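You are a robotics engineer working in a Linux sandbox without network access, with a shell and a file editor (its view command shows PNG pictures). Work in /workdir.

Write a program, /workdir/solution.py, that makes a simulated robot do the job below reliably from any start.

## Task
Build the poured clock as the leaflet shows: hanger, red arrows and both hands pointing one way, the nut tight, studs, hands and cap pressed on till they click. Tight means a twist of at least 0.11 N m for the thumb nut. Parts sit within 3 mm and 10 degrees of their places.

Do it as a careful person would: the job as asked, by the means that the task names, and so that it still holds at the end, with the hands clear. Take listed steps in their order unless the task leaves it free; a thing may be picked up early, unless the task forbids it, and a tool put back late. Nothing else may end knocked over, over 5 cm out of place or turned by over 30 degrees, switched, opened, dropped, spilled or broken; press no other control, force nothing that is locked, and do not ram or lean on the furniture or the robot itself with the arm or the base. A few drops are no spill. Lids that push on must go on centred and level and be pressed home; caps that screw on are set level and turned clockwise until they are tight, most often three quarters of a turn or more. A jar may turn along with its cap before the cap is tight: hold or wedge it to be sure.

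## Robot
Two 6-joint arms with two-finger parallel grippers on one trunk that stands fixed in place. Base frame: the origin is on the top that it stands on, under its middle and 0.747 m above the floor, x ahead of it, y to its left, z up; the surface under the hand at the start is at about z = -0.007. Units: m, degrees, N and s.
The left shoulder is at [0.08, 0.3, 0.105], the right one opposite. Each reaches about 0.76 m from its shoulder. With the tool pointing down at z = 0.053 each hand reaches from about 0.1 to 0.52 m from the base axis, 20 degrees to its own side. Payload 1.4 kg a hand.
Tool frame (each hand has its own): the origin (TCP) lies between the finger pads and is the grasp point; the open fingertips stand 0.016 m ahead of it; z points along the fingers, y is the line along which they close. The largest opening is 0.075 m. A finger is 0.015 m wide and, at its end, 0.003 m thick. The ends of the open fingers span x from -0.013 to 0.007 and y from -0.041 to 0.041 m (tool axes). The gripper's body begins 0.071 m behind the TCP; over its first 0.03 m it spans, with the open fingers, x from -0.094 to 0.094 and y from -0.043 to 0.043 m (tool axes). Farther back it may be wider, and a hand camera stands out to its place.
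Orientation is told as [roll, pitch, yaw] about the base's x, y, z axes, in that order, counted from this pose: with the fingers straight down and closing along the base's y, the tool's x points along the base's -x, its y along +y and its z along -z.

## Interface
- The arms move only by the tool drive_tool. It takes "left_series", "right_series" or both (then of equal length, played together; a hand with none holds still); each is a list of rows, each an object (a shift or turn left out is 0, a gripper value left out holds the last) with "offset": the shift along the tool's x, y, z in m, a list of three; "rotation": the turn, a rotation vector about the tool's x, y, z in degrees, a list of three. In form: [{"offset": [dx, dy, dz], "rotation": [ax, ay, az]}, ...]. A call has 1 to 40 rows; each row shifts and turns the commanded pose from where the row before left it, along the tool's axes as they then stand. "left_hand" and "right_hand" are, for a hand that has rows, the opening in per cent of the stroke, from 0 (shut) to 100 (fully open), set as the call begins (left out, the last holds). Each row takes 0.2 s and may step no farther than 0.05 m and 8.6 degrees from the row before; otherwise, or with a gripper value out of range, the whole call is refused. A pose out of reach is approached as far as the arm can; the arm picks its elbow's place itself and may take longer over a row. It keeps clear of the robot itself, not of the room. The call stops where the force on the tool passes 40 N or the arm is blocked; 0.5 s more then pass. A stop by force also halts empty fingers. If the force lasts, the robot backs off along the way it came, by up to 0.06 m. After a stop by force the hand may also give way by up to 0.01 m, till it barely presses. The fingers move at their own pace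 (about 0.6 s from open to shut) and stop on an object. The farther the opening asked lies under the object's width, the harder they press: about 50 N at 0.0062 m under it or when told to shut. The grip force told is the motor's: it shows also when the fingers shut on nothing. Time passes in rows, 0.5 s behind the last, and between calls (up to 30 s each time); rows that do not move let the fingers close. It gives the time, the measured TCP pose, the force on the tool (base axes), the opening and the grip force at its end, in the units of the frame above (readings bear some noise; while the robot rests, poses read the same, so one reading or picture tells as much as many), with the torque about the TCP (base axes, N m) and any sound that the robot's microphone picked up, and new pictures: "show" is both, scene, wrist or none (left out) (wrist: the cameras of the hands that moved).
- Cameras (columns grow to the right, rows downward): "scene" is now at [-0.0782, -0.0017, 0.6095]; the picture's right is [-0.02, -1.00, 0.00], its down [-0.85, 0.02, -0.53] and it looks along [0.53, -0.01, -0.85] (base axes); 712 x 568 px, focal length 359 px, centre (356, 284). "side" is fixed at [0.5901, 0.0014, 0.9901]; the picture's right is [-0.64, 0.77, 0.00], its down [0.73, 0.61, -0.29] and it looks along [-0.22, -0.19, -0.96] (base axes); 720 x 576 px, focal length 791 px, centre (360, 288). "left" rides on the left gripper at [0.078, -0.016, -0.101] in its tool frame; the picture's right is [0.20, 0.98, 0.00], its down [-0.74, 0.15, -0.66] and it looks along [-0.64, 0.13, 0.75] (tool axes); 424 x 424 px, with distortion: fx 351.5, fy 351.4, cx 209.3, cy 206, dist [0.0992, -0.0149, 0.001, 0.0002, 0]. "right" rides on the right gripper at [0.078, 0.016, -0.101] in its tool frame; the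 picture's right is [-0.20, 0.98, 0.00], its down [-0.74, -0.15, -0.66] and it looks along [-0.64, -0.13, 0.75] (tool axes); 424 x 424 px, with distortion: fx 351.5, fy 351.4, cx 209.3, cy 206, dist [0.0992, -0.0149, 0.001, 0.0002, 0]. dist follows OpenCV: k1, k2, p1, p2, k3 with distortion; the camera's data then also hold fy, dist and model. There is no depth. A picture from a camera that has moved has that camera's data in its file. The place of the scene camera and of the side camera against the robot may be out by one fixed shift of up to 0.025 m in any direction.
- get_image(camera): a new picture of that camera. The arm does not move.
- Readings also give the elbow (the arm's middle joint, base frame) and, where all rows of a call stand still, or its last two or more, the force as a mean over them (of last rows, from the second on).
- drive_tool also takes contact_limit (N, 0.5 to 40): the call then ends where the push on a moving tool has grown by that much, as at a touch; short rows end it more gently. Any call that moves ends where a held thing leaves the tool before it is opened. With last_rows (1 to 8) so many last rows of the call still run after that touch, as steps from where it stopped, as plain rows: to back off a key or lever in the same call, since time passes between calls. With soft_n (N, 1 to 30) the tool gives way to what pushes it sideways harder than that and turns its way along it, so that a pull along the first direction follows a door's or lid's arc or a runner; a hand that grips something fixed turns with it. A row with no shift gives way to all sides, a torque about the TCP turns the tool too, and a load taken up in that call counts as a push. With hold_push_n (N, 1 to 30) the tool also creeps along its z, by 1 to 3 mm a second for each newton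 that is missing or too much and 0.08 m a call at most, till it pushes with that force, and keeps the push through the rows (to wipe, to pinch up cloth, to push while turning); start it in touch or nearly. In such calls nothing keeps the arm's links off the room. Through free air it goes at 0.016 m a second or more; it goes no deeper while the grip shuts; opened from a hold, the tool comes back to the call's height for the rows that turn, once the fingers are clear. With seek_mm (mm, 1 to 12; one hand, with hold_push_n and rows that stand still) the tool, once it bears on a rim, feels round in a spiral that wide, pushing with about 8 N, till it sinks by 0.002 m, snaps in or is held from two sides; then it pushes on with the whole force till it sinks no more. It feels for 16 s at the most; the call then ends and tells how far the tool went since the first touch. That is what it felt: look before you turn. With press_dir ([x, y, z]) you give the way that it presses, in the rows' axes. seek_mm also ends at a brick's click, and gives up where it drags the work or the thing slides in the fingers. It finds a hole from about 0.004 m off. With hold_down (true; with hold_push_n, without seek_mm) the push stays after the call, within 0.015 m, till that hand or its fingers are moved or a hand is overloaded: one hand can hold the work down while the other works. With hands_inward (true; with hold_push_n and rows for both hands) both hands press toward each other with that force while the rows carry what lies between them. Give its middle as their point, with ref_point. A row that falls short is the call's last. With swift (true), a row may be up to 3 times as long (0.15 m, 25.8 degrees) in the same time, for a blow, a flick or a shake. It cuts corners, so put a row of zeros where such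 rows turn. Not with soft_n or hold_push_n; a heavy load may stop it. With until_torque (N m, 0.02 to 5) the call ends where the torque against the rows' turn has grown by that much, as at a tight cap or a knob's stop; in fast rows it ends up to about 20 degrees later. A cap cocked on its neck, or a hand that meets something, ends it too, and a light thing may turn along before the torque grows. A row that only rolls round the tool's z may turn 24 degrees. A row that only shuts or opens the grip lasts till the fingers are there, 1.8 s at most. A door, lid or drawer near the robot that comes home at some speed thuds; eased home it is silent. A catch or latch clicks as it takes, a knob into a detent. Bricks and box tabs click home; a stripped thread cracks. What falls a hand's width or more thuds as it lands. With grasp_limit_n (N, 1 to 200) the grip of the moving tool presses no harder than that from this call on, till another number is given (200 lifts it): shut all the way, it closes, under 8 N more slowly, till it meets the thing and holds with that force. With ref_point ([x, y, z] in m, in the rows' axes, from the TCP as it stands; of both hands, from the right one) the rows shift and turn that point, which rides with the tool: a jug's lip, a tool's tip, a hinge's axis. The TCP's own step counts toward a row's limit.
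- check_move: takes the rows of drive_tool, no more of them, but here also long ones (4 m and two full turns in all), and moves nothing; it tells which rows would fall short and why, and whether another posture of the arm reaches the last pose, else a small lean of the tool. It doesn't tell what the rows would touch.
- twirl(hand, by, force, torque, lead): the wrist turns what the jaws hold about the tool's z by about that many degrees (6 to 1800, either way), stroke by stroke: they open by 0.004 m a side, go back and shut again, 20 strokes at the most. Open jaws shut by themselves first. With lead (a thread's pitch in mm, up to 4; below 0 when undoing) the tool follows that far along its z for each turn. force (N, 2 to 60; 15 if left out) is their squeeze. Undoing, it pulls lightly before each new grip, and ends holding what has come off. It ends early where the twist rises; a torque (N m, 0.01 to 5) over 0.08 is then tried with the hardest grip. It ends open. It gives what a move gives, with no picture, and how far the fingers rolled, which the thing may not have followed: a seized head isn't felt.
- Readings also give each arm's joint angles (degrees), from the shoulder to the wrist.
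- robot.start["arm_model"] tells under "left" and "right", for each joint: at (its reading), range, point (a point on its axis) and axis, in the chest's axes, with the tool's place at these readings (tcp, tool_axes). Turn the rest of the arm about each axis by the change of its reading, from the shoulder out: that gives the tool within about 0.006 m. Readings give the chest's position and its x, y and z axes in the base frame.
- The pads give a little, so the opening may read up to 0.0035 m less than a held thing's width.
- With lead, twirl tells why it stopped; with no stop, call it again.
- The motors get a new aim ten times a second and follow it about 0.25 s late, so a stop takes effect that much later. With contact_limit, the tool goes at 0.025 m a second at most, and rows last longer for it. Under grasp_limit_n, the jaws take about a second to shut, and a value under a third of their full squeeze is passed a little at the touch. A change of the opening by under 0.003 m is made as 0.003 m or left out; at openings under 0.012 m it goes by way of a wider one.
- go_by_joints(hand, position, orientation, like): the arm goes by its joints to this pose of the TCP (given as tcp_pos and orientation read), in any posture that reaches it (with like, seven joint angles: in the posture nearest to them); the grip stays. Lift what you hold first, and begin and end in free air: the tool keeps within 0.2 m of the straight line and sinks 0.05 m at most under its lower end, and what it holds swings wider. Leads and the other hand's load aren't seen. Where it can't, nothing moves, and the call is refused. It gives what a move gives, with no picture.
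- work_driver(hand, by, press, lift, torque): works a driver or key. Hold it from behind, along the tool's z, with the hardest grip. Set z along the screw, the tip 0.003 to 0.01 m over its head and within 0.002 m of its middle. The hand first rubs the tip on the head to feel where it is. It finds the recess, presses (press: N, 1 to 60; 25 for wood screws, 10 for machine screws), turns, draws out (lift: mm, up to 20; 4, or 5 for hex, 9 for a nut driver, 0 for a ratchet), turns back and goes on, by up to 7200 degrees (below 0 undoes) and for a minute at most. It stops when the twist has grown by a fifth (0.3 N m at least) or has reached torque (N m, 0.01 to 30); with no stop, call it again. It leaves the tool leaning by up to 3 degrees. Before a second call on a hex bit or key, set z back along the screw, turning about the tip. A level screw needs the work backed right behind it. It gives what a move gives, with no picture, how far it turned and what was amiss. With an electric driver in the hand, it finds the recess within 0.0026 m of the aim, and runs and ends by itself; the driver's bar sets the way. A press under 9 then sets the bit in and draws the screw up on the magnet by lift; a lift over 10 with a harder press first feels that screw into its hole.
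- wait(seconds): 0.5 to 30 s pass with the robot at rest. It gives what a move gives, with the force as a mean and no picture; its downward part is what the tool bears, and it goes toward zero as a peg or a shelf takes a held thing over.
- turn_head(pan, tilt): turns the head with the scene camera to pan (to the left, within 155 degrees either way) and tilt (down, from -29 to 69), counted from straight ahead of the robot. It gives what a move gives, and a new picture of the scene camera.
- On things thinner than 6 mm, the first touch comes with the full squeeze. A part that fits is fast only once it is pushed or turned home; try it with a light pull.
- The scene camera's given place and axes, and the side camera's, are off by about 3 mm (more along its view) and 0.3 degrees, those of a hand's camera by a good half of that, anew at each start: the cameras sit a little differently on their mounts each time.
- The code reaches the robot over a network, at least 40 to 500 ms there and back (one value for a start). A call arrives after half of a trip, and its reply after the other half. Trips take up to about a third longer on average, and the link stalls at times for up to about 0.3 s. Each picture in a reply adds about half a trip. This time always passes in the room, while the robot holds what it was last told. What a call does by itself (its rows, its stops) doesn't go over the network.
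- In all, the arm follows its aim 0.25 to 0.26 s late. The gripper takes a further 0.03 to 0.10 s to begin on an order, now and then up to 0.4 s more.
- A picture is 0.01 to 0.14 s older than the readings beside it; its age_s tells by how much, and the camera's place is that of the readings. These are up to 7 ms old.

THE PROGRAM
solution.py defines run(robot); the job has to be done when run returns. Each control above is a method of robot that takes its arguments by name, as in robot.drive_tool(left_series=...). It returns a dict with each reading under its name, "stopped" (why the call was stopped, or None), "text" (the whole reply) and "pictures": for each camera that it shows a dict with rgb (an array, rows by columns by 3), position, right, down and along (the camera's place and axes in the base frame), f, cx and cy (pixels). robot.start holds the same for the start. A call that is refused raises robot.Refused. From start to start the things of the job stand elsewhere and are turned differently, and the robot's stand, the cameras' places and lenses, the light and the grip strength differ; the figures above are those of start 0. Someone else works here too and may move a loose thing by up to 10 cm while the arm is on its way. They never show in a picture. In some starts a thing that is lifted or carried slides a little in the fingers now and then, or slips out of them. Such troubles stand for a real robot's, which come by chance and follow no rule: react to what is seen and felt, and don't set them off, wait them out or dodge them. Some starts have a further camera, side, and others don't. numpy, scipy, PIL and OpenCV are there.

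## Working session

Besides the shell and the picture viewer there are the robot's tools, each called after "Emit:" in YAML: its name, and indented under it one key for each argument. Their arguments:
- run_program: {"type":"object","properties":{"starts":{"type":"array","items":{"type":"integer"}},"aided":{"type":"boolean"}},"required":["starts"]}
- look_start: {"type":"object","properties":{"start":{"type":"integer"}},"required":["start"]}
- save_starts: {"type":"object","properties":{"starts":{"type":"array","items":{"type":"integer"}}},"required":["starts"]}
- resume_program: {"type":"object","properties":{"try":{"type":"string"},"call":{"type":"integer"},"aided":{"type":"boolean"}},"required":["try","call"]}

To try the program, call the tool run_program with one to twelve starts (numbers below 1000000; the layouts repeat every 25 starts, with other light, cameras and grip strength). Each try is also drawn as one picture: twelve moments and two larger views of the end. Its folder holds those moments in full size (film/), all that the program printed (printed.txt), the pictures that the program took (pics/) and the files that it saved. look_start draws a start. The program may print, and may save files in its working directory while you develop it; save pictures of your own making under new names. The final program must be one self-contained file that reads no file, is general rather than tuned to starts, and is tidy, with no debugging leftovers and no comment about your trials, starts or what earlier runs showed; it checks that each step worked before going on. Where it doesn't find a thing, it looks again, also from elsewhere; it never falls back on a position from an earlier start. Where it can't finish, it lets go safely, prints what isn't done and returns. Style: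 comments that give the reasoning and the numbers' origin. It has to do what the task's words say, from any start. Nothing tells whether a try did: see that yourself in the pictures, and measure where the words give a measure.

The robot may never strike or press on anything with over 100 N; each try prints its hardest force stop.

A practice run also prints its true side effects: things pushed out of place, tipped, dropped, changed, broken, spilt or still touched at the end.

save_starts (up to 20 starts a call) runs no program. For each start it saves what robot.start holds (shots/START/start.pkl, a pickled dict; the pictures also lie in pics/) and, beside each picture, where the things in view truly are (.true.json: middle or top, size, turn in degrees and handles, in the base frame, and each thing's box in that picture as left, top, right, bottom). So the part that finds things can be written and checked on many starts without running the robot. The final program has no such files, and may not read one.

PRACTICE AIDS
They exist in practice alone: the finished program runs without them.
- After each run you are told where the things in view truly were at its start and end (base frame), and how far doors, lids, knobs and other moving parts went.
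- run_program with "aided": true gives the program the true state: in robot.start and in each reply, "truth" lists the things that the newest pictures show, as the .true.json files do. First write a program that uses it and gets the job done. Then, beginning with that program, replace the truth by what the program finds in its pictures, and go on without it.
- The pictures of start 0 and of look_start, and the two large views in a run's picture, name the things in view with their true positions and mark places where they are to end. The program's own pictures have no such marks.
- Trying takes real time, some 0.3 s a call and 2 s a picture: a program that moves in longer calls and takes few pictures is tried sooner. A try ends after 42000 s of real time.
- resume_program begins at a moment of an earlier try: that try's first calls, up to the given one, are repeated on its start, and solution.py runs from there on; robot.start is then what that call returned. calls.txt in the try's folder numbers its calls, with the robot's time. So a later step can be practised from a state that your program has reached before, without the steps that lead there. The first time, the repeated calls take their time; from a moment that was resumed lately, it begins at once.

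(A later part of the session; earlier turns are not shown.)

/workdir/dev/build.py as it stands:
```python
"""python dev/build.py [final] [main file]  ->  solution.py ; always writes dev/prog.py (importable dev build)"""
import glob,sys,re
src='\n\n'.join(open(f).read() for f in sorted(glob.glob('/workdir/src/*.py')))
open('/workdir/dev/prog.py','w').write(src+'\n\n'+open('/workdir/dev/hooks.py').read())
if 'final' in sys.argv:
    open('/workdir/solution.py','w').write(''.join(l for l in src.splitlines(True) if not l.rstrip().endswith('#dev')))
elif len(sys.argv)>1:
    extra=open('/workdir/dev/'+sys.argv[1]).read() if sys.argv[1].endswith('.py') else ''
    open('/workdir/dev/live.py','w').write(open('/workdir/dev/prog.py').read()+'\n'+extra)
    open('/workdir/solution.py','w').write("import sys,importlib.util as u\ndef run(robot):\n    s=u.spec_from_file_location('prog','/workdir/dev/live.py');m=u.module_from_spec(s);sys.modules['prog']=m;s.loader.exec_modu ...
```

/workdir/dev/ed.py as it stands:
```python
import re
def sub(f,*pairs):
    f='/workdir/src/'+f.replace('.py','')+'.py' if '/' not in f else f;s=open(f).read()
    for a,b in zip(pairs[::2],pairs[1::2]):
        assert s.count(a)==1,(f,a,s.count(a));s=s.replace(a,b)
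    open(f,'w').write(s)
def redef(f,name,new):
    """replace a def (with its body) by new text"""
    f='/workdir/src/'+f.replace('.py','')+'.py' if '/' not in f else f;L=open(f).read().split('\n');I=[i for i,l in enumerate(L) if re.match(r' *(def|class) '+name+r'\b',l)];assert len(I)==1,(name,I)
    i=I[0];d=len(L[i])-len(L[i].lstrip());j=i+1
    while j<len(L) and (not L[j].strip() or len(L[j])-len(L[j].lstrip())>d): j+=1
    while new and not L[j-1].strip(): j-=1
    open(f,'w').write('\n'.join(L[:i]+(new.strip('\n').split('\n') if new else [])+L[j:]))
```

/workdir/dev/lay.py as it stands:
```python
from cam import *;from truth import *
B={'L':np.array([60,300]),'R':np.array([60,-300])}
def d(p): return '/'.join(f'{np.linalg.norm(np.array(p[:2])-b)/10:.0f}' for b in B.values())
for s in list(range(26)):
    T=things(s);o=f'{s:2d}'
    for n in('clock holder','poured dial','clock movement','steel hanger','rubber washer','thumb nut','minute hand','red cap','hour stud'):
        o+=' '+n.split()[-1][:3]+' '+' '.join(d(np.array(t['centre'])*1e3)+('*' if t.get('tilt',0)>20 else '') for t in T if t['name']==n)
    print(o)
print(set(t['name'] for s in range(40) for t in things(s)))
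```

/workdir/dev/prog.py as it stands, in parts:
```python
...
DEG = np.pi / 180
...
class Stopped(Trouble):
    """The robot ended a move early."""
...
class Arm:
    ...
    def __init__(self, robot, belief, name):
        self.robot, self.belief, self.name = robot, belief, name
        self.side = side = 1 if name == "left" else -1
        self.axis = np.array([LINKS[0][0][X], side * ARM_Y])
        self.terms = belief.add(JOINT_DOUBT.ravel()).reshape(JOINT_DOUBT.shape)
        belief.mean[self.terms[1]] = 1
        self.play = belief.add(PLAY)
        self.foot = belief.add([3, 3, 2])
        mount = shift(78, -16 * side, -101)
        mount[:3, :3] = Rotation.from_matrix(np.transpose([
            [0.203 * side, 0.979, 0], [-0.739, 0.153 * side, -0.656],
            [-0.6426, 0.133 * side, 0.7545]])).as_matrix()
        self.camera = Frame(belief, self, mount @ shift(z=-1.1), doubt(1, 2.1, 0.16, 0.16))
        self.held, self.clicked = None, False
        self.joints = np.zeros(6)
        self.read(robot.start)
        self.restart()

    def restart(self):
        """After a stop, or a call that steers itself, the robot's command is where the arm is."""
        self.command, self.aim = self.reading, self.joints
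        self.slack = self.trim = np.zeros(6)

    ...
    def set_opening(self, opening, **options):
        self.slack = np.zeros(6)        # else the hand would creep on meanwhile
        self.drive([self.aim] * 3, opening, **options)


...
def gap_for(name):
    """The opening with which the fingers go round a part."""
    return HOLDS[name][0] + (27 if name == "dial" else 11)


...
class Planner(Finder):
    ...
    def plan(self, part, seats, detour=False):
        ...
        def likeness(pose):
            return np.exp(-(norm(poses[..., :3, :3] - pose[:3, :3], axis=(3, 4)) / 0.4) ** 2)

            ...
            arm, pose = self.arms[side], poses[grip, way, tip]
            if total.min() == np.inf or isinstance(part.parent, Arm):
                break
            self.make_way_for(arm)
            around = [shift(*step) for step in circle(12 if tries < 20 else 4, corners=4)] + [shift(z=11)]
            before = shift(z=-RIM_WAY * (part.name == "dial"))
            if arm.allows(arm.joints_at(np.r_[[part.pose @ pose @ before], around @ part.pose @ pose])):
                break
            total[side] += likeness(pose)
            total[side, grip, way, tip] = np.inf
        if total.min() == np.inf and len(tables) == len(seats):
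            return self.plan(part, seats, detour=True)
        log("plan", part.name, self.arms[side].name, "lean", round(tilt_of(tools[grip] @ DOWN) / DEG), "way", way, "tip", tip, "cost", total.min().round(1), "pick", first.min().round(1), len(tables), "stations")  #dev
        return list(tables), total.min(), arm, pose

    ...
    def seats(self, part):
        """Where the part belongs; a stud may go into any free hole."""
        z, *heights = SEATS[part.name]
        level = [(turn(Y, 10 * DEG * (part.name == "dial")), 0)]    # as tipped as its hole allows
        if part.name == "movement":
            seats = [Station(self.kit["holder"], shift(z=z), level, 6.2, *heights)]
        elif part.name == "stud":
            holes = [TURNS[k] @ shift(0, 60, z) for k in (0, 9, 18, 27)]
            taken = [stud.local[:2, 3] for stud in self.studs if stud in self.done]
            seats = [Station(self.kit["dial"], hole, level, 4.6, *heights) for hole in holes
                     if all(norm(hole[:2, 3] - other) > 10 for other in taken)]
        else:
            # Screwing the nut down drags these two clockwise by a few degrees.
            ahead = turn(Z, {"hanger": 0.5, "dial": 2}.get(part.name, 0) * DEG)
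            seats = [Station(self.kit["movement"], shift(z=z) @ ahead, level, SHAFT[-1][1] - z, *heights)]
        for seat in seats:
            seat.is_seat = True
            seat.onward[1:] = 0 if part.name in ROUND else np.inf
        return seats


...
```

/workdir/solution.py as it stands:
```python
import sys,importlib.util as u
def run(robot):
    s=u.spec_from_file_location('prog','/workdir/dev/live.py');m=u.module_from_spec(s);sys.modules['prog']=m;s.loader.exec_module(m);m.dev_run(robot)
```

```bash
cd /workdir/dev; grep -n "put minute" ../runs/049_start19/log.txt; awk '/put minute/{f=1} f' ../runs/049_start19/log.txt | cut -c1-220 | uniq -c | head -50; cat ../runs/049_start19/printed.txt | tail; cat ../src/a_base.py | sed -n 1,146p
```

```text
881:== put minute hand call 768 real 1284s cpu 65s
      1 == put minute hand call 768 real 1284s cpu 65s
      1   c770 r 15r at [ 274.5 -302.5  397.9] lag [-3.9 -3.3 -2.1] F [ 0.  1. -1.] op 27.8   
     10    check left hand would fall short: row 7, 8, 9, 10, 11, 12 (row 7: the arm would meet the robot's
      1    check left hand would fall short: row 7, 10, 12 (row 7: the arm would meet the robot's body; sho
      3    check left hand would fall short: row 7, 8, 9, 10, 11, 12 (row 7: the arm would meet the robot's
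      1    check left hand would fall short: row 7, 9, 10, 12 (row 7: the arm would meet the robot's body; 
      3    check left hand would fall short: row 7, 8, 9, 10, 11, 12 (row 7: the arm would meet the robot's
      1    check left hand would fall short: row 10 (row 10: the arm would meet the robot's body; short by 
      4    check left hand would fall short: row 7, 8, 9, 10, 11, 12 (row 7: the arm would meet the robot's
      1 plan cap left lean 32 way 33 tip 5 cost 12.1 pick 4.1 1 stations
      1   route arch 1 crowding 2.3 rows 13.8
      1   c808 l 16r at [127.2 350.7  42.6] lag [-1.6  3.8  0.2] F [ 3. -1.  1.] op 30.7 {'left_hand': 41.333333333333336}  {'left hand out of reach, approached as far as the arm can': "row 14 (row 14: the arm would meet the rob
      1 TROUBLE the left arm stopped: left hand out of reach, approached as far as the arm can
      1 == trouble call 808 real 1293s cpu 66s
      1   c809 l 3r at [127.6 351.5  42.2] lag [-0.4 -0.8  0.4] F [ 1. -1.  0.] op 42.7 {'left_hand': 56.93333333333333}  
      3    check left hand would fall short: row 7 (row 7: joint 4 at its end (1 is at the shoulder); short
      1   c815 l 10r at [134.5 353.6  89.2] lag [ 2.5 -2.1  1.5] F [ 0.  0. -0.] op 42.7   
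      1   route arch 1 crowding 2.9 rows 8.4
      1   c828 l 11r at [272.  111.7 144.6] lag [ 2.4 -2.7  1.5] F [-1.  1. -1.] op 74.7 {'left_hand': 100.0}  
      1    p232:  dial(311 0.88 0.8 m0.6) hold!(128 0.21 0.9 m0.6) hold(128 0.96 0.9 m0.7)* minu(113 0.91 0.9 m6.0) hour(36 0.78 0.5 m1.0) hour(33 0.94 0.5 m1.0)* thum(36 0.83 0.9 m0.6) boar(29 0.86 0.7 m1.2) stud!(29 0.38 0.6 m
      1   route arch 1 crowding 0.8 rows 21.0
      1   c842 l 23r at [121.2 381.1  80.1] lag [ 2.7 -2.1 -0.2] F [0. 0. 1.] op 74.7 {'left_hand': 100.0}  
      1    p233:  cap(29 1.00 0.8 m0.9)
    204    check left hand would fall short: row 7, 8, 9, 10, 11, 12 (row 7: the arm would meet the robot's
      1 plan cap left lean 40 way 0 tip 0 cost inf pick 4.1 7 stations
      1 TROUBLE no hand can take the cap
      1 == trouble call 1047 real 1339s cpu 69s
      1   c1048 l 3r at [121.8 381.5  80. ] lag [ 2.3 -1.4  0.9] F [-1. -1.  0.] op 74.7 {'left_hand': 100.0}  
      1   c1050 l 11r at [158.2 387.4 114. ] lag [ 1.3 -2.5  2.6] F [-0.  0. -1.] op 74.7   
      6    check left hand would fall short: row 2, 7 (row 2: joint 4 at its end (1 is at the shoulder); sh
      1    check left hand would fall short: row 2, 7, 8 (row 2: joint 4 at its end (1 is at the shoulder);
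      1    check left hand would fall short: row 2, 7 (row 2: joint 4 at its end (1 is at the shoulder); sh
      1    check left hand would fall short: row 2, 7, 8 (row 2: joint 4 at its end (1 is at the shoulder);
      1    check left hand would fall short: row 2, 7 (row 2: joint 4 at its end (1 is at the shoulder); sh
      1    check left hand would fall short: row 2, 7, 8 (row 2: joint 4 at its end (1 is at the shoulder);
      1    check left hand would fall short: row 2, 7 (row 2: joint 4 at its end (1 is at the shoulder); sh
      1   route arch 1 crowding 120.0 rows 19.0
     12    check left hand would fall short: row 2, 7 (row 2: joint 4 at its end (1 is at the shoulder); sh
      1   route arch 1 crowding 120.0 rows 16.0
      1   c1075 l 16r at [276.2 298.1 397. ] lag [ 0.  -1.3 -0.3] F [ 0.  2. -4.] op 74.7   
      1   c1077 l 12r at [273.5 114.8 144. ] lag [ 0.3 -2.9 -0.2] F [-1.  0. -1.] op 74.7 {'left_hand': 100.0}  
      1    p234:  dial(308 0.70 0.9 m3.0) dial(310 0.90 0.9 m0.6)* hold(125 0.98 0.9 m0.9) minu(109 0.94 0.9 m2.0) thum(37 0.92 0.9 m0.5) hour(38 0.95 0.5 m0.6) stud(31 0.97 0.7 m1.2) boar(26 1.00 0.7 m0.6) stud(25 1.00 0.5 m0.7
      2    check left hand would fall short: row 33, 34, 35, 36 (row 33: the arm would meet the robot's bod
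      1    check left hand would fall short: row 35, 36 (row 35: the arm would meet the robot's body; short
      9    check left hand would fall short: row 36 (row 36: the arm would meet the robot's body; short by 
      1   route arch 1 crowding 121.7 rows 21.0
      1   c1092 l 10r at [278.2 298.8 394.5] lag [-3.2 -2.   1.1] F [-0. -0. -1.] op 74.7   
     10    check left hand would fall short: row 35, 36 (row 35: the arm would meet the robot's body; short
      2    check left hand would fall short: row 36 (row 36: the arm would meet the robot's body; short by 
      1   route arch 1 crowding 121.7 rows 15.6
the left arm stopped: left hand out of reach, approached as far as the arm can
no hand can take the cap
no hand can take the cap
Stopping: the cap could not be put in its place.
Not done: cap
"""Builds the poured clock of the leaflet.

The arms are soft and their readings are some degrees out, while the parts fit within
tenths of a millimetre. So one Kalman filter keeps the errors of both arms and of the
cameras together with the poses of all things, and every picture updates it by fitting the
things' edges. Each part is brought over its seat by that filter, finds the last half
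millimetre by touch, and is looked at again before the next one is taken.

Lengths are millimetres and angles radians, except at the robot's interface.
"""
import contextlib
import copy
import itertools
import re

import cv2
import numpy as np
from numpy.linalg import inv, norm
from scipy.spatial import ConvexHull, QhullError
from scipy.spatial.transform import Rotation

DEG = np.pi / 180
X, Y, Z = range(3)


class Trouble(Exception):
    """A step did not work out; it may be tried again."""


class Stopped(Trouble):
    """The robot ended a move early."""


class NoWay(Trouble):
    """Something stands between an arm and its goal."""


# A degenerate fit or pose counts as a step gone wrong, too.
FAULTS = (Trouble, ValueError, IndexError, ArithmeticError, QhullError, cv2.error)


# ------------------------------------------------------------------ poses

def shift(x=0.0, y=0.0, z=0.0):
    pose = np.eye(4)
    pose[:3, 3] = x, y, z
    return pose


def turn(axis, angle):
    """The pose turned about one axis; an array of angles gives an array of poses."""
    pose = np.tile(np.eye(4), np.shape(angle) + (1, 1))
    a, b = (axis + 1) % 3, (axis + 2) % 3
    pose[..., a, a] = pose[..., b, b] = np.cos(angle)
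    pose[..., b, a] = np.sin(angle)
    pose[..., a, b] = -np.sin(angle)
    return pose


def twist(six):
    """Shift and rotation vector as a pose."""
    six = np.asarray(six, float)
    pose = np.tile(np.eye(4), six.shape[:-1] + (1, 1))
    pose[..., :3, :3] = Rotation.from_rotvec(six[..., 3:]).as_matrix()
    pose[..., :3, 3] = six[..., :3]
    return pose


def untwist(pose):
    return np.r_[pose[:3, 3], Rotation.from_matrix(pose[:3, :3]).as_rotvec()]


def apply(pose, points):
    return points @ np.swapaxes(pose[..., :3, :3], -1, -2) + pose[..., None, :3, 3]


def adjoint(pose):
    """Carries a small twist from the pose's own axes to the axes it is given in."""
    out = np.zeros((6, 6))
    out[:3, :3] = out[3:, 3:] = pose[:3, :3]
    out[:3, 3:] = np.cross(pose[:3, 3], pose[:3, :3].T).T
    return out


def wrap(angle):
    return (angle + np.pi) % (2 * np.pi) - np.pi


def yaw_of(pose):
    return np.arctan2(pose[1, 0] - pose[0, 1], pose[0, 0] + pose[1, 1])


def tilt_of(pose):
    return np.arccos(np.clip(pose[2, 2], -1, 1))


def upright(pose):
    """The pose with its tilt taken out."""
    return shift(*pose[:3, 3]) @ turn(Z, yaw_of(pose))


# ------------------------------------------------------------------ arm kinematics

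# Offset and axis of each joint, and the joints' ranges, as in robot.start["arm_model"].
# The fingers stand 44 mm off the last joint's axis.
LINKS = [((60, 0, 105), Z), ((20, 0, 0), Y), ((0, 0, 264), Y),
         ((-60, 0, 245), Y), ((0, 0, 74), X), ((0, 0, 0), Z)]
TCP = np.array([44, 0, 166.2])
ARM_Y = 300
RANGES = DEG * np.array([[-148, -88, 2, -88, -88, -118], [148, 118, 175, 88, 88, 118]])
STRAIGHT = np.arctan2(60, 245)          # the elbow's reading with the arm stretched out
STROKE = 75
DOWN = turn(Y, np.pi)                   # the tool's axes with the fingers straight down


def link_poses(side, joints):
    """Poses of the six links and of the tool; side is 1 for the left arm, -1 for the right."""
    pose, poses = shift(y=side * ARM_Y), []
    for k, (offset, axis) in enumerate(LINKS):
        pose = pose @ shift(*offset) @ turn(axis, joints[..., k])
        poses.append(pose)
    return poses + [pose @ shift(*TCP)]


def joints_for(side, tool):
    """Closed-form joint angles with the elbow up; NaN where a pose is out of reach."""
    wrist = tool[..., :3, 3] - tool[..., :3, :3] @ TCP - LINKS[0][0] - [0, side * ARM_Y, 0]
    swivel = np.arctan2(wrist[..., 1], wrist[..., 0])
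    hand = turn(Z, -swivel) @ tool
    pitch = np.arctan2(hand[..., 0, 2], hand[..., 2, 2]) % (2 * np.pi)
    out = norm(wrist[..., :2], axis=-1) - 20 - 74 * np.sin(pitch)
    up = wrist[..., 2] - 74 * np.cos(pitch)
    upper, fore = 264, np.hypot(245, 60)
    cosine = (out ** 2 + up ** 2 - upper ** 2 - fore ** 2) / (2 * upper * fore)
    bend = np.arccos(np.where(abs(cosine) < 1.004, np.clip(cosine, -1, 1), np.nan))
    shoulder = np.arctan2(out, up) - np.arctan2(fore * np.sin(bend), upper + fore * cosine)
    elbow = bend + STRAIGHT
    return np.stack([swivel, shoulder, elbow, pitch - shoulder - elbow,
                     np.arcsin(np.clip(-hand[..., 1, 2], -1, 1)),
                     np.arctan2(hand[..., 1, 0], hand[..., 1, 1])], -1)


def joint_room(joints):
    """How far the joint nearest to its end stop is from it; negative if out of reach."""
    room = np.minimum(joints - RANGES[0], RANGES[1] - joints).min(-1)
    return np.nan_to_num(room, nan=-1.0)
```

```bash
cd /workdir/dev; grep "c808" ../runs/049_start19/log.txt | cut -c150-600; grep -o "short by [0-9.]* m" ../runs/049_start19/log.txt | sort | uniq -c | head; sed -n 1,5p ../runs/049_start19/calls.txt | cut -c1-300; grep -n "check_move" ../runs/049_start19/calls.txt | sed -n '100,102p' | cut -c1-400; ./E lay.py 2>&1 | head -40; cat ../src/h_search.py
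```

```text
hed as far as the arm can': "row 14 (row 14: the arm would meet the robot's body; short by 0.003 m and 1.0 degrees)"}
      1 short by 0.003 m
1 0.5 s check_move
2 2.9 s drive_tool
3 3.0 s get_image
4 3.3 s check_move
5 5.7 s drive_tool
170:170 149.1 s check_move
171:171 149.2 s check_move
172:172 149.3 s check_move
 0 hol 42/44 dia 39/29 mov 56/28 han 66/54 was 66/42 nut 76/47 han 78/60 cap 49/26 stu 85/58 75/39 80/50 59/36
 1 hol 32/50 dia 21/72 mov 22/40 han 44/30 was 42/20 nut 52/13 han 55/25 cap 13/50 stu 52/47 50/34* 30/33 61/17
 2 hol 39/59 dia 32/73 mov 18/47 han 52/48 was 44/35 nut 54/31 han 61/45 cap 26/51 stu 28/36 35/39 66/53 45/49
 3 hol 57/28 dia 34/33 mov 41/19 han 70/50 was 70/38 nut 80/45 han 82/56 cap  stu 68/55 59/47 79/63 85/44
 4 hol 70/50 dia 43/34 mov 84/39 han 87/58 was 89/50 nut 99/59 han 98/67 cap 66/17 stu 93/68 79/44 86/62 94/50
 5 hol 38/45 dia 30/69 mov 26/37 han 54/35 was 50/22 nut 59/19 han 65/34 cap 36/24 stu 59/28* 17/44 34/27 41/21
 6 hol 61/32 dia 41/53 mov 42/21 han 77/32 was 73/20 nut 83/27 han 88/38 cap 52/42 stu 57/47 83/45 49/15 79/26
 7 hol 38/44 dia 22/60 mov 21/42 han 55/35 was 49/23 nut 58/19 han 65/33 cap 45/18 stu 42/23 54/15 57/46 66/19
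 8 hol 40/52 dia 39/76 mov 22/48 han 59/47 was 49/35 nut 58/30 han 67/43 cap 49/44 stu 68/33 54/22 65/33 29/35
 9 hol 37/56 dia 23/42 mov 43/42 han 54/71 was 60/64 nut 69/73 han 65/81 cap 64/60 stu 74/81 77/79 51/67 76/73
10 hol 41/48 dia 37/71 mov 22/69 han 58/40 was 50/27 nut 59/23 han 67/37 cap  stu 34/35 53/16 43/21
11 hol 35/57 dia 29/71 mov 19/51 han 54/46 was 44/35 nut 52/29 han 62/41 cap 36/36 stu 70/42 53/22 28/41 31/36
12 hol 44/45 dia 42/73 mov 26/56 han 57/35 was 51/22 nut 60/19 han 67/33 cap 24/40 stu 58/31* 64/18 63/45 47/17
13 hol 37/43 dia 35/65 mov 29/31 han 55/37 was 47/25 nut 57/20 han 65/33 cap 25/55 stu 66/45 27/39 69/45 61/21
14 hol 28/46 dia 20/65 mov 23/37 han 51/34 was 44/24 nut 53/17 han 61/29 cap 44/50 stu 55/8 36/24 58/43 52/49
15 hol 62/41 dia 35/38 mov 60/26 han 79/55 was 82/47 nut 92/56 han 90/64 cap 54/15 stu 101/71 97/59 94/68
16 hol 37/54 dia 29/71 mov 28/42 han 62/49 was 54/36 nut 63/34 han 72/48 cap 39/39 stu 55/56 36/35 24/40 39/35
17 hol 48/60 dia 29/41 mov 58/53 han 63/81 was 66/73 nut 76/81 han 75/90 cap  stu 78/90 53/78 63/69
18 hol 43/56 dia 33/73 mov 11/59 han 58/43 was 47/33 nut 54/26 han 65/37 cap 33/47 stu 20/46 30/34 38/44 34/41
19 hol 33/46 dia 22/64 mov 24/37 han 52/35 was 48/23 nut 58/19 han 63/33 cap 8/66 stu 54/29 34/30 43/21 68/43
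20 hol 68/44 dia 41/36 mov 50/14 han 86/56 was 88/48 nut 98/58 han 97/65 cap 60/24 stu 81/60 57/32 104/70 84/59
21 hol 25/49 dia 30/70 mov 46/20 han 54/41 was 47/29 nut 56/24 han 64/37 cap 38/39 stu 53/20 64/46 65/31 44/48
22 hol 63/37 dia 41/27 mov 59/20 han 82/41 was 91/41 nut 99/51 han 92/53 cap 48/24 stu 70/27 98/56 105/64 84/35*
23 hol 25/42 dia 36/60 mov 53/18 han 68/33 was 62/19 nut 72/21 han 78/35 cap 56/26 stu 59/11 79/41
24 hol 36/46 dia 29/65 mov 29/36 han 49/30 was 42/22 nut 51/13 han 58/24 cap 15/58 stu 59/45 50/48 27/34
25 hol 36/50 dia 20/49 mov 33/31 han 56/38 was 48/27 nut 57/21 han 65/35 cap 27/38 stu 67/26 51/14 60/20 40/31
{'minute hand', 'parts board', 'red cap', 'hour stud', 'clock holder', 'clock movement', 'steel washer', 'steel hanger', 'thumb nut', 'wooden puck', 'rubber washer', 'hour hand', 'leaflet', 'poured dial'}
# ------------------------------------------------------------------ finding the kit

BIG = ("holder", "board", "dial", "movement")       # the head camera can make these out
PANS = (0, 40, -40)                                 # together these views take in the table


class Finder(Mover):
    def __init__(self, robot):
        super().__init__(robot)
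        self.kit = {name: self.new(name) for name in SHAPES if name != "stud"}
        self.studs = [self.new("stud") for _ in range(4)]
        for name, (x, y, angle) in ON_BOARD.items():
            self.kit[name].put(self.kit["board"], shift(x, y, 18) @ turn(Z, angle),
                               doubt(0.6, 0.15, 0.3, 1))
        self.specks = []                # places where a small part may be: odds against, name, point
        self.tried = []                 # and the places that have been looked at for nothing
        self.failed = []                # arms and tool poses with which taking the part went wrong
        self.done = []                  # the parts that are in their places
        self.unsure = False             # something went wrong, so things may have moved

    def calibrate_camera(self, arm, picture):
        """The fingers' outline tells how the camera sits on the gripper."""
        fingers = Thing(self.belief, "fingers", finger_outline(arm.opening))
        fingers.put(arm, np.eye(4), doubt(0.05, 0.05))
        log_picture(self, picture)  #dev
        picture.clear[:] = 1
        return self.fit(picture, fingers)

    def head_picture(self, pan, tilt=52):
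        self.head.loosen(doubt(0, 0, 0.05, 0.03))
        return self.picture(None, self.robot.turn_head(pan=pan, tilt=tilt)["pictures"]["scene"])

    def look(self, arm):
        """A hand's camera sees the dial that it holds edge on, so the head looks too."""
        seen = set()
        if arm.held is self.kit["dial"]:
            x, y, _ = arm.held.middle
            pan, tilt = np.arctan2([y, 570], [x + 80, np.hypot(x + 80, y)]) / DEG
            seen = self.observe(self.head_picture(5 * round(pan / 5), min(5 * round(tilt / 5), 65)), BIG[:3])
        return seen | super().look(arm)

    def survey(self):
        """Finds everything. Both hands look at the big things, which calibrates the arms."""
        for arm in self.arms:
            self.calibrate_camera(arm, self.picture(arm, self.robot.start["pictures"][arm.name]))
            arm.drive(self.route(arm, PARKED, STROKE)[0], 24)
            self.calibrate_camera(arm, self.picture(arm))
        pictures = [self.head_picture(pan) for pan in PANS]
        big, sure = [self.kit[name] for name in BIG], set()
        for picture, thing in itertools.product(pictures, big + [self.kit["leaflet"]]):
            if not thing.parent:
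                self.find(picture, thing)
        self.note_walls(pictures)
        for arm, (thing, roll) in itertools.product(self.arms, zip(big, (0, 50, -50, 0))):
            if thing.parent and (norm(thing.pose[:2, 3] - arm.axis) < 620 or thing is big[0]):
                seen = self.view(thing.pose[:3, 3], 270, roll=roll, arms=[arm])
                sure |= {other for other in big if other in seen and self.read_arrow(self.last, other)}
        for thing in big:
            if thing not in sure:
                self.locate(thing)
        self.note_walls(pictures)       # again, as the head camera's shift is known by now
        self.note_puck()
        for picture, knob in itertools.product(pictures, (self.studs[0], self.kit["cap"])):
            self.note_specks(picture, knob)
        log("specks", [(round(a, 1), b, c.round()) for a, b, c in self.specks])  #dev
        for knob in self.studs + [self.kit["cap"]]:
            with contextlib.suppress(Trouble):      # it is looked for again when it is needed
                self.locate(knob)
        log_truth(*big)  #dev

    def note_puck(self):
        """The dial lies on a puck, which it hides."""
        self.kit["puck"].put(self.kit["dial"], shift(z=-35), doubt(2))
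        self.kit["puck"].hand_over(self.table)

    def confirm(self, thing, arm=None):
        """Whether a close view, first from where that arm is, shows the thing in its place."""
        for slant in (None, 35, 55)[0 if arm else 1:]:
            seen = (self.view(thing.middle, 270 if thing.name in BIG else 175, slant) if slant
                    else self.look(arm))
            if thing in seen and self.read_arrow(self.last, thing):
                return True
        return False

    def lookouts(self, near):
        """Pictures from ever farther afield: round a point, by the head, all over the table."""
        views = [(near, distance, 30) for distance in (230, 400) if near is not None] + [None]
        for reach, angles in ((150, (-90, -45, 0, 45, 90)), (480, (-45, 0, 45, 90))):
            views += [([*arm.axis + reach * turn(Z, arm.side * angle * DEG)[:2, X], 0], 400, 30, 0, [arm])
                      for arm in self.arms for angle in angles]
        for view in views:
            if view is None:
                for arm in self.arms:
                    self.park(arm)
                yield from map(self.head_picture, PANS)
            else:
                self.view(*view)
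                if self.last:
                    yield self.last

    def locate(self, thing):
        """Makes sure of where a thing is: someone may have moved it, or it may have fallen."""
        if thing.root is not thing:
            self.locate(thing.root)
        may_topple = thing.name in KNOBS and thing.root is not self.kit["holder"]
        if thing.parent and not may_topple and self.confirm(thing):
            return
        near, thing.parent = thing.middle if thing.parent else None, None
        if near is not None:
            self.specks, self.tried = [(0, thing.name, near)] * may_topple, []
        if self.try_specks(thing):
            return
        for picture in self.lookouts(near):
            if thing.name not in BIG:
                self.note_specks(picture, thing)
                if self.try_specks(thing):
                    return
            elif self.find(picture, thing) and self.confirm(thing):
                if thing.name == "dial":
                    self.note_puck()
                log_truth(thing)  #dev
                return
            thing.parent = None
        raise Trouble(f"the {thing.name} is nowhere to be seen")

    def find_specks(self, picture, thing):
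        """Patches of a small part's colour and size that nothing known accounts for: the odds
        against each, and its place."""
        relief, view, placed = self.relief(), inv(picture.camera.pose), self.placed()
        known = np.concatenate([apply(pose, other.shape.spots[
            (other.shape.spots[:, 3] == thing.shape.spots[0, 3]) & (other.shape.spots[:, 4] > 0), :3])
            for other, pose in placed.items()])
        known = picture.project(apply(view, known))
        robot = self.robot_shape()
        for hull in self.arm_hulls(self.arms[0])[:3] + self.arm_hulls(self.arms[1])[:3]:
            robot.solid(hull)
        blockers = [(robot, np.eye(4))] + [(other.shape, pose) for other, pose in placed.items()
                                           if other.name == "leaflet"]
        for pixel, area in zip(*picture.patches(thing)):
            ray = picture.on_level(np.tile(pixel, (23, 1)), self.table.pose[Z, 3] + np.c_[52:6:-2])
            # It may lie on anything that the ray passes closely over.
            low = np.r_[False, ray[:, Z] - 9.1 < relief.height(ray, 0)]
            for point in ray[low[1:] & ~low[:-1]]:
                scale = picture.focal[0] / apply(view, point[None])[0, Z]
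                size = area / scale ** 2 / ConvexHull(thing.shape.corners[:, :2]).volume / 1.27
                if (0.08 < size < 3.5 and norm(point) < 1100
                        and (norm(known - pixel, axis=1) > 12 * scale).all()
                        and not hidden(point[None], picture.camera.pose[:3, 3], blockers)):
                    yield abs(np.log(size)) + (point[Z] > ray[-1, Z] + 13), point

    def note_specks(self, picture, thing):
        for odds, point in self.find_specks(picture, thing):
            odds += 1.5 * sum(norm(point - place) < 14 for place in self.tried)
            if odds < 3.3:
                self.specks.append((odds, thing.name, point))

    def try_specks(self, thing):
        """Looks at the likeliest places. A drop of paint can pass for a knob from one side,
        and a knob on its side for an upright one, so a second look from elsewhere decides."""
        for _ in range(10):
            specks = [speck for speck in self.specks if speck[1] == thing.name]
            if not specks:
                break
            point = min(specks, key=lambda speck: speck[0])[2]
            self.specks = [speck for speck in self.specks
                           if speck[1] != thing.name or norm(speck[2] - point) > 14]
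            self.view(point, 170, 25)
            specks = [(odds + norm(place - point) / 10, place)
                      for odds, place in (self.find_specks(self.last, thing) if self.last else [])
                      if norm(place - point) < 25 and odds < 2]
            if specks:
                favours = self.identify(thing, min(specks, key=lambda speck: speck[0])[1])
                if thing.parent:
                    point, thing.parent = thing.middle, None
                    self.view(point, 140, 65, 60)
                    if self.last:
                        self.identify(thing, point, favours)
            if thing.parent:
                log_truth(thing)  #dev
                return True
            self.tried.append(point)
        return False

    def tell_ends(self, knob):
        """Only from its side can one see which way round a knob lies."""
        point, axis, parent = knob.middle, knob.pose[:3, Z], knob.parent
        local, knob.parent = knob.within(parent), None
        self.view(point, 150, 25, across=axis)
        if self.last:
            self.identify(knob, point)
        if not knob.parent:
            knob.put(parent, local, doubt(1.5, 0.15, 0.3, 10, local))
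        log_truth(knob)  #dev

    def identify(self, thing, point, favours=0.0):
        """Places the thing if the newest picture shows it in line with the point, lying in any
        way. Gives how much worse than the best each of the ways fits."""
        pixel = self.last.project(apply(inv(self.last.camera.pose), point[None]))
        (parent, z), choices = self.support(point, thing), []
        for lying in resting_poses(thing):
            middle = apply(lying, thing.shape.middle[None])[0]
            place = upright(inv(parent.pose) @ shift(*self.last.on_level(pixel, z + middle[Z])[0, :2], z))
            any_way = thing.name in ROUND and abs(lying[Z, Z]) > 0.5
            sigmas = doubt(np.ptp(thing.shape.corners[:, Y]) / 7, 0.15, 0.3, 0 if any_way else 15, lying)
            choices += [(parent, place @ turn(Z, angle * DEG) @ shift(*-middle[:2]) @ lying, sigmas)
                        for angle in range(0, 360, 360 if any_way else 30)]
        # Seen end on, a lying knob looks like one that stands, as most do.
        standing = np.r_[0.12, np.zeros(len(choices) - 2), 0.08] if thing.name in KNOBS else 0
        merits = self.try_poses(self.last, thing, choices, favours + standing)
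        if merits.max() < (1.6 if thing.name in KNOBS else 1.05):
            thing.parent = None
        return np.maximum(merits - merits.max(), -0.3)

    def support(self, point, without):
        """What a small thing at this place lies on, and the height of that."""
        best = self.table, self.table.pose[Z, 3]
        for thing, pose in self.placed().items():
            if thing.name in BIG + ("puck",) and thing is not without and thing.rests_on(self.table):
                for planes, corners in thing.shape.solids:
                    top = corners[:, Z].max()
                    inside = planes @ [*apply(inv(pose), point[None])[0, :2], top - 1, 1]
                    wide = np.ptp(corners[:, :2], axis=0).min() > 20
                    if wide and inside.max() < 0 and pose[Z, 3] + top > best[1]:
                        best = thing, pose[Z, 3] + top
        return best
```

```bash
cd /workdir/dev; ./E <<'X'
from ed import *
sub('e_arm','''                self.restart()
                raise Stopped(f"the {self.name} arm stopped: {why}")''','''                self.restart()
                if reply["stopped"] or abs(self.joints - postures[-1]).max() > 2.5 * DEG:
                    raise Stopped(f"the {self.name} arm stopped: {why}")''')
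sub('i_planning','''            total[side] += likeness(pose)
''','''            if arm.opening > gap_for(part.name) + 4:    # the check goes by the present opening
                arm.set_opening(gap_for(part.name))
                continue
            total[side] += likeness(pose)
''','{"hanger": 0.5, "dial": 2}','{"hanger": 2, "dial": 2.5}')
X
python build.py run; echo "049_start19 768" > resume.txt
```

```text
(no output)
```

Emit:
resume_program:
  try: "049_start19"
  call: 768
  aided: true

```text
start 19: the program ran to its end; ended at 1048 s after 101 calls; force stops 0; side effects: none; picture: runs/050_start19/film.png
truly, at the start (base frame, m): clock holder middle [0.317, 0.087, 0.014], turned 91.0 degrees; clock movement middle [0.119, 0.063, 0.026], turned 37.0 degrees; steel hanger middle [0.365, -0.125, 0.016], turned -80.0 degrees; rubber washer middle [0.228, -0.148, 0.017], turned -170.0 degrees; poured dial middle [0.28, 0.299, 0.035], turned -110.0 degrees; steel washer middle [0.236, -0.197, 0.016], turned -170.0 degrees; thumb nut middle [0.245, -0.246, 0.019], turned -170.0 degrees; hour stud middle [0.318, -0.171, 0.012], turned 156.0 degrees; hour stud middle [0.165, -0.02, 0.004], turned 99.0 degrees; hour stud middle [0.173, -0.119, 0.004], turned 9.0 degrees; hour stud middle [0.48, -0.233, 0.004], turned -128.0 degrees; hour hand middle [0.393, -0.186, 0.018], turned 100.0 degrees; minute hand middle [0.388, -0.237, 0.018], turned 100.0 degrees; red cap middle [0.119, 0.356, 0.003], turned 112.0 degrees; wooden puck middle [0.28, 0.299, 0.015], turned -150.0 degrees; parts board middle [0.322, -0.193, 0.01], turned -80.0 degrees
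truly, at the end (base frame, m): clock holder middle [0.317, 0.087, 0.014], turned 91.0 degrees; clock movement middle [0.33, 0.088, 0.038], turned 91.0 degrees; steel hanger middle [0.306, 0.086, 0.027], turned 92.0 degrees; rubber washer middle [0.33, 0.088, 0.029], turned -141.0 degrees; poured dial middle [0.33, 0.087, 0.033], turned 90.0 degrees; steel washer middle [0.33, 0.088, 0.036], turned -143.0 degrees; thumb nut middle [0.33, 0.088, 0.041], turned -127.0 degrees; hour stud middle [0.33, 0.027, 0.037], turned -164.0 degrees; hour stud middle [0.27, 0.088, 0.037], turned 130.0 degrees; hour stud middle [0.33, 0.147, 0.037], turned 49.0 degrees; hour stud middle [0.39, 0.087, 0.037], turned -89.0 degrees; hour hand middle [0.314, 0.088, 0.051], turned 92.0 degrees; minute hand middle [0.3, 0.087, 0.058], turned 92.0 degrees; red cap middle [0.33, 0.088, 0.067], turned -166.0 degrees; wooden puck middle [0.282, 0.297, 0.015], turned -149.0 degrees; parts board middle [0.322, -0.193, 0.01], turned -80.0 degrees
The clock is built.
```

```bash
cd /workdir/dev; cut -c1-170 ../runs/050_start19/log.txt | sed 's/row [0-9, ]*(row [0-9]*/row/' | uniq -c | head -40; echo "049_start11 649" > resume.txt
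```

```text
      1 == surveyed call 768 real 0s cpu 1s
      1   c770 r 15r at [ 274.7 -302.9  398.7] lag [-4.1 -2.9 -2.8] F [1. 0. 2.] op 27.8   
     10    check left hand would fall short: row: the arm would meet the robot's
      1    check left hand would fall short: row: the arm would meet the robot's body; short
      2    check left hand would fall short: row: the arm would meet the robot's
      1    check left hand would fall short: row: the arm would meet the robot's bo
      2    check left hand would fall short: row: the arm would meet the robot's
      1    check left hand would fall short: row: the arm would meet the robot's bod
      1    check left hand would fall short: row: the arm would meet the robot's bo
      3    check left hand would fall short: row: the arm would meet the robot's
      1 plan cap left lean 28 way 34 tip 5 cost 11.8 pick 4.3 1 stations
      1   route arch 1 crowding 2.5 rows 12.5
      1   c806 l 15r at [124.6 351.7  42.7] lag [ 0.5  3.8 -0. ] F [ 0. -1. -0.] op 30.7 {'left_hand': 41.333333333333336}  
      1    p232:  cap(33 1.00 0.7 m1.9)
      1   c808 l 3r at [125.3 353.7  21. ] lag [1.  2.7 1.8] F [-1. -0.  1.] op 22.7 {'left_hand': 30.666666666666668}  
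      1    p233:  cap(33 1.00 0.7 m1.5)
      1   c810 l 2r at [125.3 353.5  15.6] lag [ 1.6  3.1 -2. ] F [3. 0. 4.] op 22.7   
      1    p234:  cap(35 1.00 0.7 m2.1)
      1    miss [ 2.52  0.83 -2.11]
      1   c812 l 2r at [124.6 354.   15.7] lag [ 3.   2.6 -2.6] F [ 2. -0.  5.] op 22.7   
      1    p235:  cap(35 0.97 0.7 m0.9)
      1    miss [ 2.55  0.77 -2.06]
      1   c814 l 2r at [124.5 353.9  15.5] lag [ 4.   2.7 -3.1] F [ 2. -1.  4.] op 22.6   
      1    p236:  cap(35 1.00 0.7 m0.3)
      1    miss [ 2.56  0.71 -1.94]
      1   c816 l 2r at [124.6 353.9  15.7] lag [ 4.9  2.9 -3.5] F [ 2. -2.  3.] op 22.6   
      1    p237:  cap(34 1.00 0.7 m0.6)
      1    miss [ 2.72  0.69 -2.07]
      1   c818 l 2r at [124.3 354.2  15.6] lag [ 6.6  2.9 -4.3] F [-1. -2.  4.] op 22.6   
      1    p238:  cap(36 1.00 0.7 m0.8)
      1    miss [ 2.67  0.59 -1.93]
      1   c820 l 2r at [124.7 354.2  15.7] lag [ 8.   3.1 -4.8] F [ 0. -2.  5.] op 22.5   
      1    p239:  cap(35 1.00 0.7 m0.6)
      1    miss [ 2.55  0.57 -2.04]
      1   c822 l 2r at [124.5 354.1  15.7] lag [ 8.5  3.4 -5. ] F [ 1. -2.  3.] op 22.6   
      1    p240:  cap(35 1.00 0.7 m0.4)
      1    miss [ 2.54  0.61 -2.01]
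      1   c824 l 3r at [125.7 355.7  15.1] lag [ 7.1  1.5 -4.1] F [ 0. -0.  3.] op 11.4 {'grasp_limit_n': 200, 'left_hand': 0.0}  
      1   c827 l 5r at [129.4 357.8  37.3] lag [3.6 1.5 2.4] F [-0. -0. -0.] op 11.4   
      1    p241:  cap(22 0.86 0.6 m1.1)
```

Emit:
resume_program:
  try: "049_start11"
  call: 649
  aided: true

```text
start 11: the program ran to its end; ended at 1215 s after 270 calls; force stops 0; side effects: none; picture: runs/051_start11/film.png
truly, at the start (base frame, m): clock holder middle [0.383, 0.171, 0.01], turned -8.0 degrees; clock movement middle [0.212, 0.19, 0.022], turned 83.0 degrees; steel hanger middle [0.455, -0.069, 0.013], turned -94.0 degrees; rubber washer middle [0.316, -0.058, 0.013], turned 176.0 degrees; poured dial middle [0.346, 0.355, 0.031], turned -152.0 degrees; steel washer middle [0.312, -0.108, 0.013], turned 176.0 degrees; thumb nut middle [0.308, -0.158, 0.016], turned 176.0 degrees; hour stud middle [0.482, -0.26, 0.001], turned -77.0 degrees; hour stud middle [0.252, -0.191, 0.001], turned 128.0 degrees; hour stud middle [0.233, 0.076, 0.001], turned 81.0 degrees; hour stud middle [0.21, 0.032, 0.001], turned -116.0 degrees; hour hand middle [0.467, -0.135, 0.015], turned 86.0 degrees; minute hand middle [0.45, -0.184, 0.015], turned 86.0 degrees; red cap middle [0.261, 0.0, 0.0], turned 72.0 degrees; parts board middle [0.396, -0.125, 0.006], turned -94.0 degrees; leaflet middle [0.65, 0.022, 0.127], turned -87.0 degrees
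truly, at the end (base frame, m): clock holder middle [0.383, 0.171, 0.01], turned -8.0 degrees; clock movement middle [0.382, 0.158, 0.034], turned -8.0 degrees; steel hanger middle [0.385, 0.181, 0.023], turned -10.0 degrees; rubber washer middle [0.382, 0.158, 0.026], turned -144.0 degrees; poured dial middle [0.382, 0.158, 0.029], turned -6.0 degrees; steel washer middle [0.382, 0.158, 0.033], turned -148.0 degrees; thumb nut middle [0.382, 0.158, 0.038], turned -155.0 degrees; hour stud middle [0.441, 0.151, 0.034], turned -41.0 degrees; hour stud middle [0.375, 0.098, 0.034], turned 122.0 degrees; hour stud middle [0.388, 0.217, 0.034], turned 115.0 degrees; hour stud middle [0.322, 0.164, 0.034], turned -81.0 degrees; hour hand middle [0.385, 0.174, 0.048], turned -10.0 degrees; minute hand middle [0.387, 0.188, 0.055], turned -10.0 degrees; red cap middle [0.382, 0.158, 0.064], turned 102.0 degrees; wooden puck middle [0.346, 0.355, 0.011], turned 168.0 degrees
the hour hand is not seen where it should be
The clock is built.
```

```bash
cd /workdir/dev; grep -n -B8 -A14 "TROUBLE" ../runs/051_start11/log.txt | cut -c1-230; echo "049_start15 499" > resume.txt
```

```text
121-  c757 r 7r at [451.1 146.4  86. ] lag [ 0.4 -5.8  2.7] F [ 0. -0. -0.] op 24.5   
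122-   p258:  dial(55 0.82 0.6 m1.4) dial(54 0.87 0.6 m1.2) stud(46 1.00 -0.0 m1.8) stud(43 1.00 -0.0 m1.6) move!(46 0.67 0.5 m2.5) move!(45 0.67 0.5 m2.3)
123-   TRUE stud [441. 153.  34.] z [27. 41.] yaw -40.0 tilt 0 | est [455.9 150.5  31.9] yaw 53.7 tilt 0.3
124-== put stud call 758 real 112s cpu 14s
125-  c760 r 19r at [ 283.4 -304.   398.2] lag [-5.3 -2.6  3.4] F [ 0.  0. -3.] op 24.5   
126-plan hour hand left lean 44 way 26 tip 0 cost 3.1 pick 0.2 1 stations
127-  c762 l 21r at [ 495.  -137.9   57. ] lag [-1.7 -3.4 -1.6] F [-1.  0.  0.] op 33.5 {'left_hand': 45.333333333333336}  
128-   p259:  hour!(103 0.59 0.1 m2.8) hour!(102 0.64 0.1 m2.2) minu(82 0.67 0.9 m2.8) minu(84 0.65 0.9 m2.7) boar(45 0.80 0.8 m1.4) boar(42 0.83 0.8 m0.4)
129:TROUBLE the hour hand is not seen where it should be
130-== trouble call 763 real 118s cpu 15s
131-  c764 l 3r at [ 498.6 -134.7   58.8] lag [-2.  -1.3 -1.8] F [-3.  2. -0.] op 45.7 {'left_hand': 60.666666666666664}  
132-  c765 l 11r at [ 489.4 -119.1  119.8] lag [-1.8 -0.3 -1.3] F [-0.  1. -0.] op 45.7   
133-  c766 l 12r at [345.1 179.2 141.1] lag [-3.2  1.9  1.1] F [ 1. -1.  1.] op 74.5 {'left_hand': 100.0}  
134-   p260:  dial(321 0.95 0.9 m1.7) hold(79 0.67 0.9 m1.7) hold(79 0.89 0.9 m0.8)* thum(68 0.96 0.7 m7.6) stud(24 0.92 0.7 m1.5) move!(20 0.50 0.5 m1.4) stud(23 0.87 1.0 m2.5) stud(19 0.89 1.0 m1.9)
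135-  c769 l 9r at [279.7 294.7 408.3] lag [-2.5  1.6  2.3] F [ 0. -2. -4.] op 74.5   
136-  c771 r 12r at [ 358.1 -144.   140.8] lag [-1.5 -3.9 -5.4] F [ 0. -1.  1.] op 74.9 {'right_hand': 100.0}  
137-   p261:  boar(467 0.95 0.9 m0.9) hour(69 0.94 0.7 m1.6) minu(66 0.92 0.9 m0.4)
138-  c773 r 6r at [ 476.2 -135.2   68.3] lag [ 3.3 -6.5 -1.8] F [-2. -0. -1.] op 74.9 {'right_hand': 100.0}  
139-   p262:  boar(152 0.88 0.9 m1.8) minu(119 0.95 0.9 m1.2) hour(106 0.96 0.3 m2.3)
140-plan hour hand right lean 28 way 19 tip 0 cost 3.9 pick 0.2 1 stations
141-  c775 r 18r at [ 500.3 -139.7   55.7] lag [-1.4 -6.6  1.4] F [ 0.  0. -1.] op 34.2 {'right_hand': 45.333333333333336}  
142-   p263:  boar(221 0.67 0.7 m2.0) boar(219 0.68 0.7 m1.5) hour(80 0.95 0.9 m0.5) minu(74 0.88 0.9 m1.7)
143-  c777 r 3r at [ 500.5 -139.8   39.6] lag [-3.  -8.6 -7.2] F [ 0. -1.  1.] op 25.9 {'right_hand': 34.666666666666664}  
```

Emit:
resume_program:
  try: "049_start15"
  call: 499
  aided: true

```text
start 15: the program ran to its end; ended at 1237 s after 392 calls; force stops 0; side effects: none; picture: runs/052_start15/film.png
truly, at the start (base frame, m): clock holder middle [0.455, -0.176, 0.015], turned -131.0 degrees; clock movement middle [0.313, -0.241, 0.027], turned -136.0 degrees; steel hanger middle [0.608, -0.267, 0.017], turned -38.0 degrees; rubber washer middle [0.522, -0.377, 0.018], turned -128.0 degrees; poured dial middle [0.26, 0.018, 0.036], turned -64.0 degrees; steel washer middle [0.562, -0.408, 0.017], turned -128.0 degrees; thumb nut middle [0.601, -0.438, 0.021], turned -128.0 degrees; hour stud middle [0.752, -0.44, 0.005], turned -51.0 degrees; hour stud middle [0.625, -0.486, 0.013], turned 173.0 degrees; hour stud middle [0.738, -0.355, 0.005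], turned -109.0 degrees; hour hand middle [0.67, -0.293, 0.02], turned 142.0 degrees; minute hand middle [0.701, -0.335, 0.02], turned 142.0 degrees; red cap middle [0.187, -0.229, 0.005], turned -34.0 degrees; parts board middle [0.622, -0.347, 0.011], turned -38.0 degrees; wooden puck middle [0.26, 0.018, 0.016], turned -104.0 degrees; leaflet middle [0.641, -0.028, 0.131], turned -39.0 degrees
truly, at the end (base frame, m): clock holder middle [0.455, -0.176, 0.015], turned -131.0 degrees; clock movement middle [0.445, -0.168, 0.039], turned -132.0 degrees; steel hanger middle [0.462, -0.185, 0.028], turned -137.0 degrees; rubber washer middle [0.445, -0.168, 0.03], turned -104.0 degrees; poured dial middle [0.445, -0.168, 0.034], turned -136.0 degrees; steel washer middle [0.445, -0.168, 0.037], turned -102.0 degrees; thumb nut middle [0.445, -0.168, 0.042], turned -105.0 degrees; hour stud middle [0.403, -0.126, 0.039], turned -76.0 degrees; hour stud middle [0.402, -0.21, 0.039], turned -152.0 degrees; hour stud middle [0.738, -0.355, 0.005], turned -109.0 degrees; hour hand middle [0.67, -0.293, 0.02], turned 142.0 degrees; minute hand middle [0.701, -0.335, 0.02], turned 142.0 degrees; red cap middle [0.238, -0.256, 0.005], turned -33.0 degrees
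the stud is nowhere to be seen
the stud is nowhere to be seen
no hand can take the stud
Stopping: the stud could not be put in its place.
Not done: stud, hour hand, minute hand, cap
```

```bash
cd /workdir/dev; grep -v "^  c\|^   p\|check\|miss" ../runs/052_start15/log.txt | cut -c1-200 | head -70
```

```text
== surveyed call 499 real 0s cpu 1s
plan stud right lean 45 way 31 tip 10 cost 20.9 pick 17.6 3 stations
   in hand [-1.19  0.97  2.4   0.09  0.78 -0.1 ]
   TRUE stud [ 752. -439.   24.] z [16. 31.] yaw -50.0 tilt 3 | est [ 754.6 -438.8   21.5] yaw 0.0 tilt 0.4
== held stud call 510 real 10s cpu 2s
plan stud right lean 54 way 33 tip 8 cost 14.2 pick 12.7 21 stations
   touch 0.3
   TRUE stud [ 338. -433.    5.] z [-2. 12.] yaw -4.0 tilt 92 | est [ 339.1 -431.3    1.9] yaw 86.6 tilt 90.0
   TRUE stud [ 338. -433.    5.] z [-2. 12.] yaw -4.0 tilt 92 | est [ 339.1 -431.3    1.9] yaw 86.6 tilt 90.0
== put stud call 529 real 30s cpu 5s
   TRUE stud [ 338. -433.    5.] z [-2. 12.] yaw -4.0 tilt 92 | est [ 340.5 -431.6    1.9] yaw 86.3 tilt 90.0
plan stud right lean 60 way 0 tip 0 cost 4.9 pick 0.8 3 stations
   in hand [ 1.21 -0.49  0.55 -0.14 -0.23 -0.08]
   TRUE stud [ 339. -435.   30.] z [23. 38.] yaw -3.0 tilt 92 | est [ 341.  -433.3   27.5] yaw 86.0 tilt 90.1
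== held stud call 544 real 46s cpu 7s
   off [2.   0.64 2.4 ]
   off [1.8  0.75 1.55]
   TRUE stud [ 403. -127.   39.] z [32. 46.] yaw -75.0 tilt 0 | est [ 405.3 -124.    36.6] yaw 25.5 tilt 0.2
== put stud call 562 real 92s cpu 9s
plan stud right lean 44 way 35 tip 0 cost 2.3 pick 0.9 2 stations
   in hand [ 0.23 -0.47  0.81 -0.49  0.13  0.01]
   TRUE stud [ 667. -495.   31.] z [24. 38.] yaw -32.0 tilt 1 | est [ 670.5 -493.9   28.5] yaw 0.1 tilt 0.8
== held stud call 575 real 103s cpu 10s
   off [0.81 1.08 3.38]
   off ~
   off [ 0.97 -0.02 -0.28]
   TRUE stud [ 487. -211.   39.] z [32. 46.] yaw -7.0 tilt 0 | est [ 490.  -209.3   36.3] yaw 25.7 tilt 0.2
== put stud call 589 real 134s cpu 12s
  route arch 1 crowding 0.1 rows 12.4
  route arch 1 crowding 101.6 rows 3.5
  route arch 1 crowding 345.0 rows 14.3
  route arch 1 crowding 300.3 rows 9.7
  route arch 1 crowding 493.6 rows 23.4
  route arch 1 crowding 0.2 rows 12.6
  route arch 1 crowding 246.4 rows 28.2
  route arch 1 crowding 0.2 rows 12.1
  route arch 1 crowding 138.7 rows 9.9
  route arch 1 crowding 131.6 rows 21.7
  route arch 1 crowding 131.6 rows 21.7
  route arch 1 crowding 333.8 rows 25.6
  route arch 1 crowding 333.8 rows 25.6
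TROUBLE the stud is nowhere to be seen
== trouble call 694 real 219s cpu 20s
  route arch 1 crowding 0.1 rows 12.4
  route arch 1 crowding 101.6 rows 3.5
  route arch 1 crowding 345.0 rows 14.3
  route arch 1 crowding 300.7 rows 9.7
  route arch 1 crowding 494.1 rows 23.4
  route arch 1 crowding 0.2 rows 12.6
  route arch 1 crowding 402.3 rows 28.4
  route arch 1 crowding 319.3 rows 10.4
  route arch 1 crowding 149.1 rows 21.7
  route arch 1 crowding 149.1 rows 21.7
  route arch 1 crowding 352.9 rows 25.7
  route arch 1 crowding 352.9 rows 25.7
TROUBLE the stud is nowhere to be seen
== trouble call 795 real 291s cpu 27s
  route arch 1 crowding 0.1 rows 12.4
  route arch 1 crowding 101.6 rows 3.5
  route arch 1 crowding 345.0 rows 14.3
  route arch 1 crowding 301.2 rows 9.7
  route arch 1 crowding 513.3 rows 23.4
  route arch 1 crowding 0.2 rows 12.6
  route arch 1 crowding 369.0 rows 9.2
  route arch 1 crowding 319.7 rows 10.4
  route arch 1 crowding 159.6 rows 21.7
  route arch 1 crowding 159.6 rows 21.7
  route arch 1 crowding 353.2 rows 25.7
  route arch 1 crowding 353.2 rows 25.7
   TRUE stud [ 738. -355.    5.] z [-1. 12.] yaw -109.0 tilt 0 | est [ 721.6 -354.     8.7] yaw -101.7 tilt 89.9
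```

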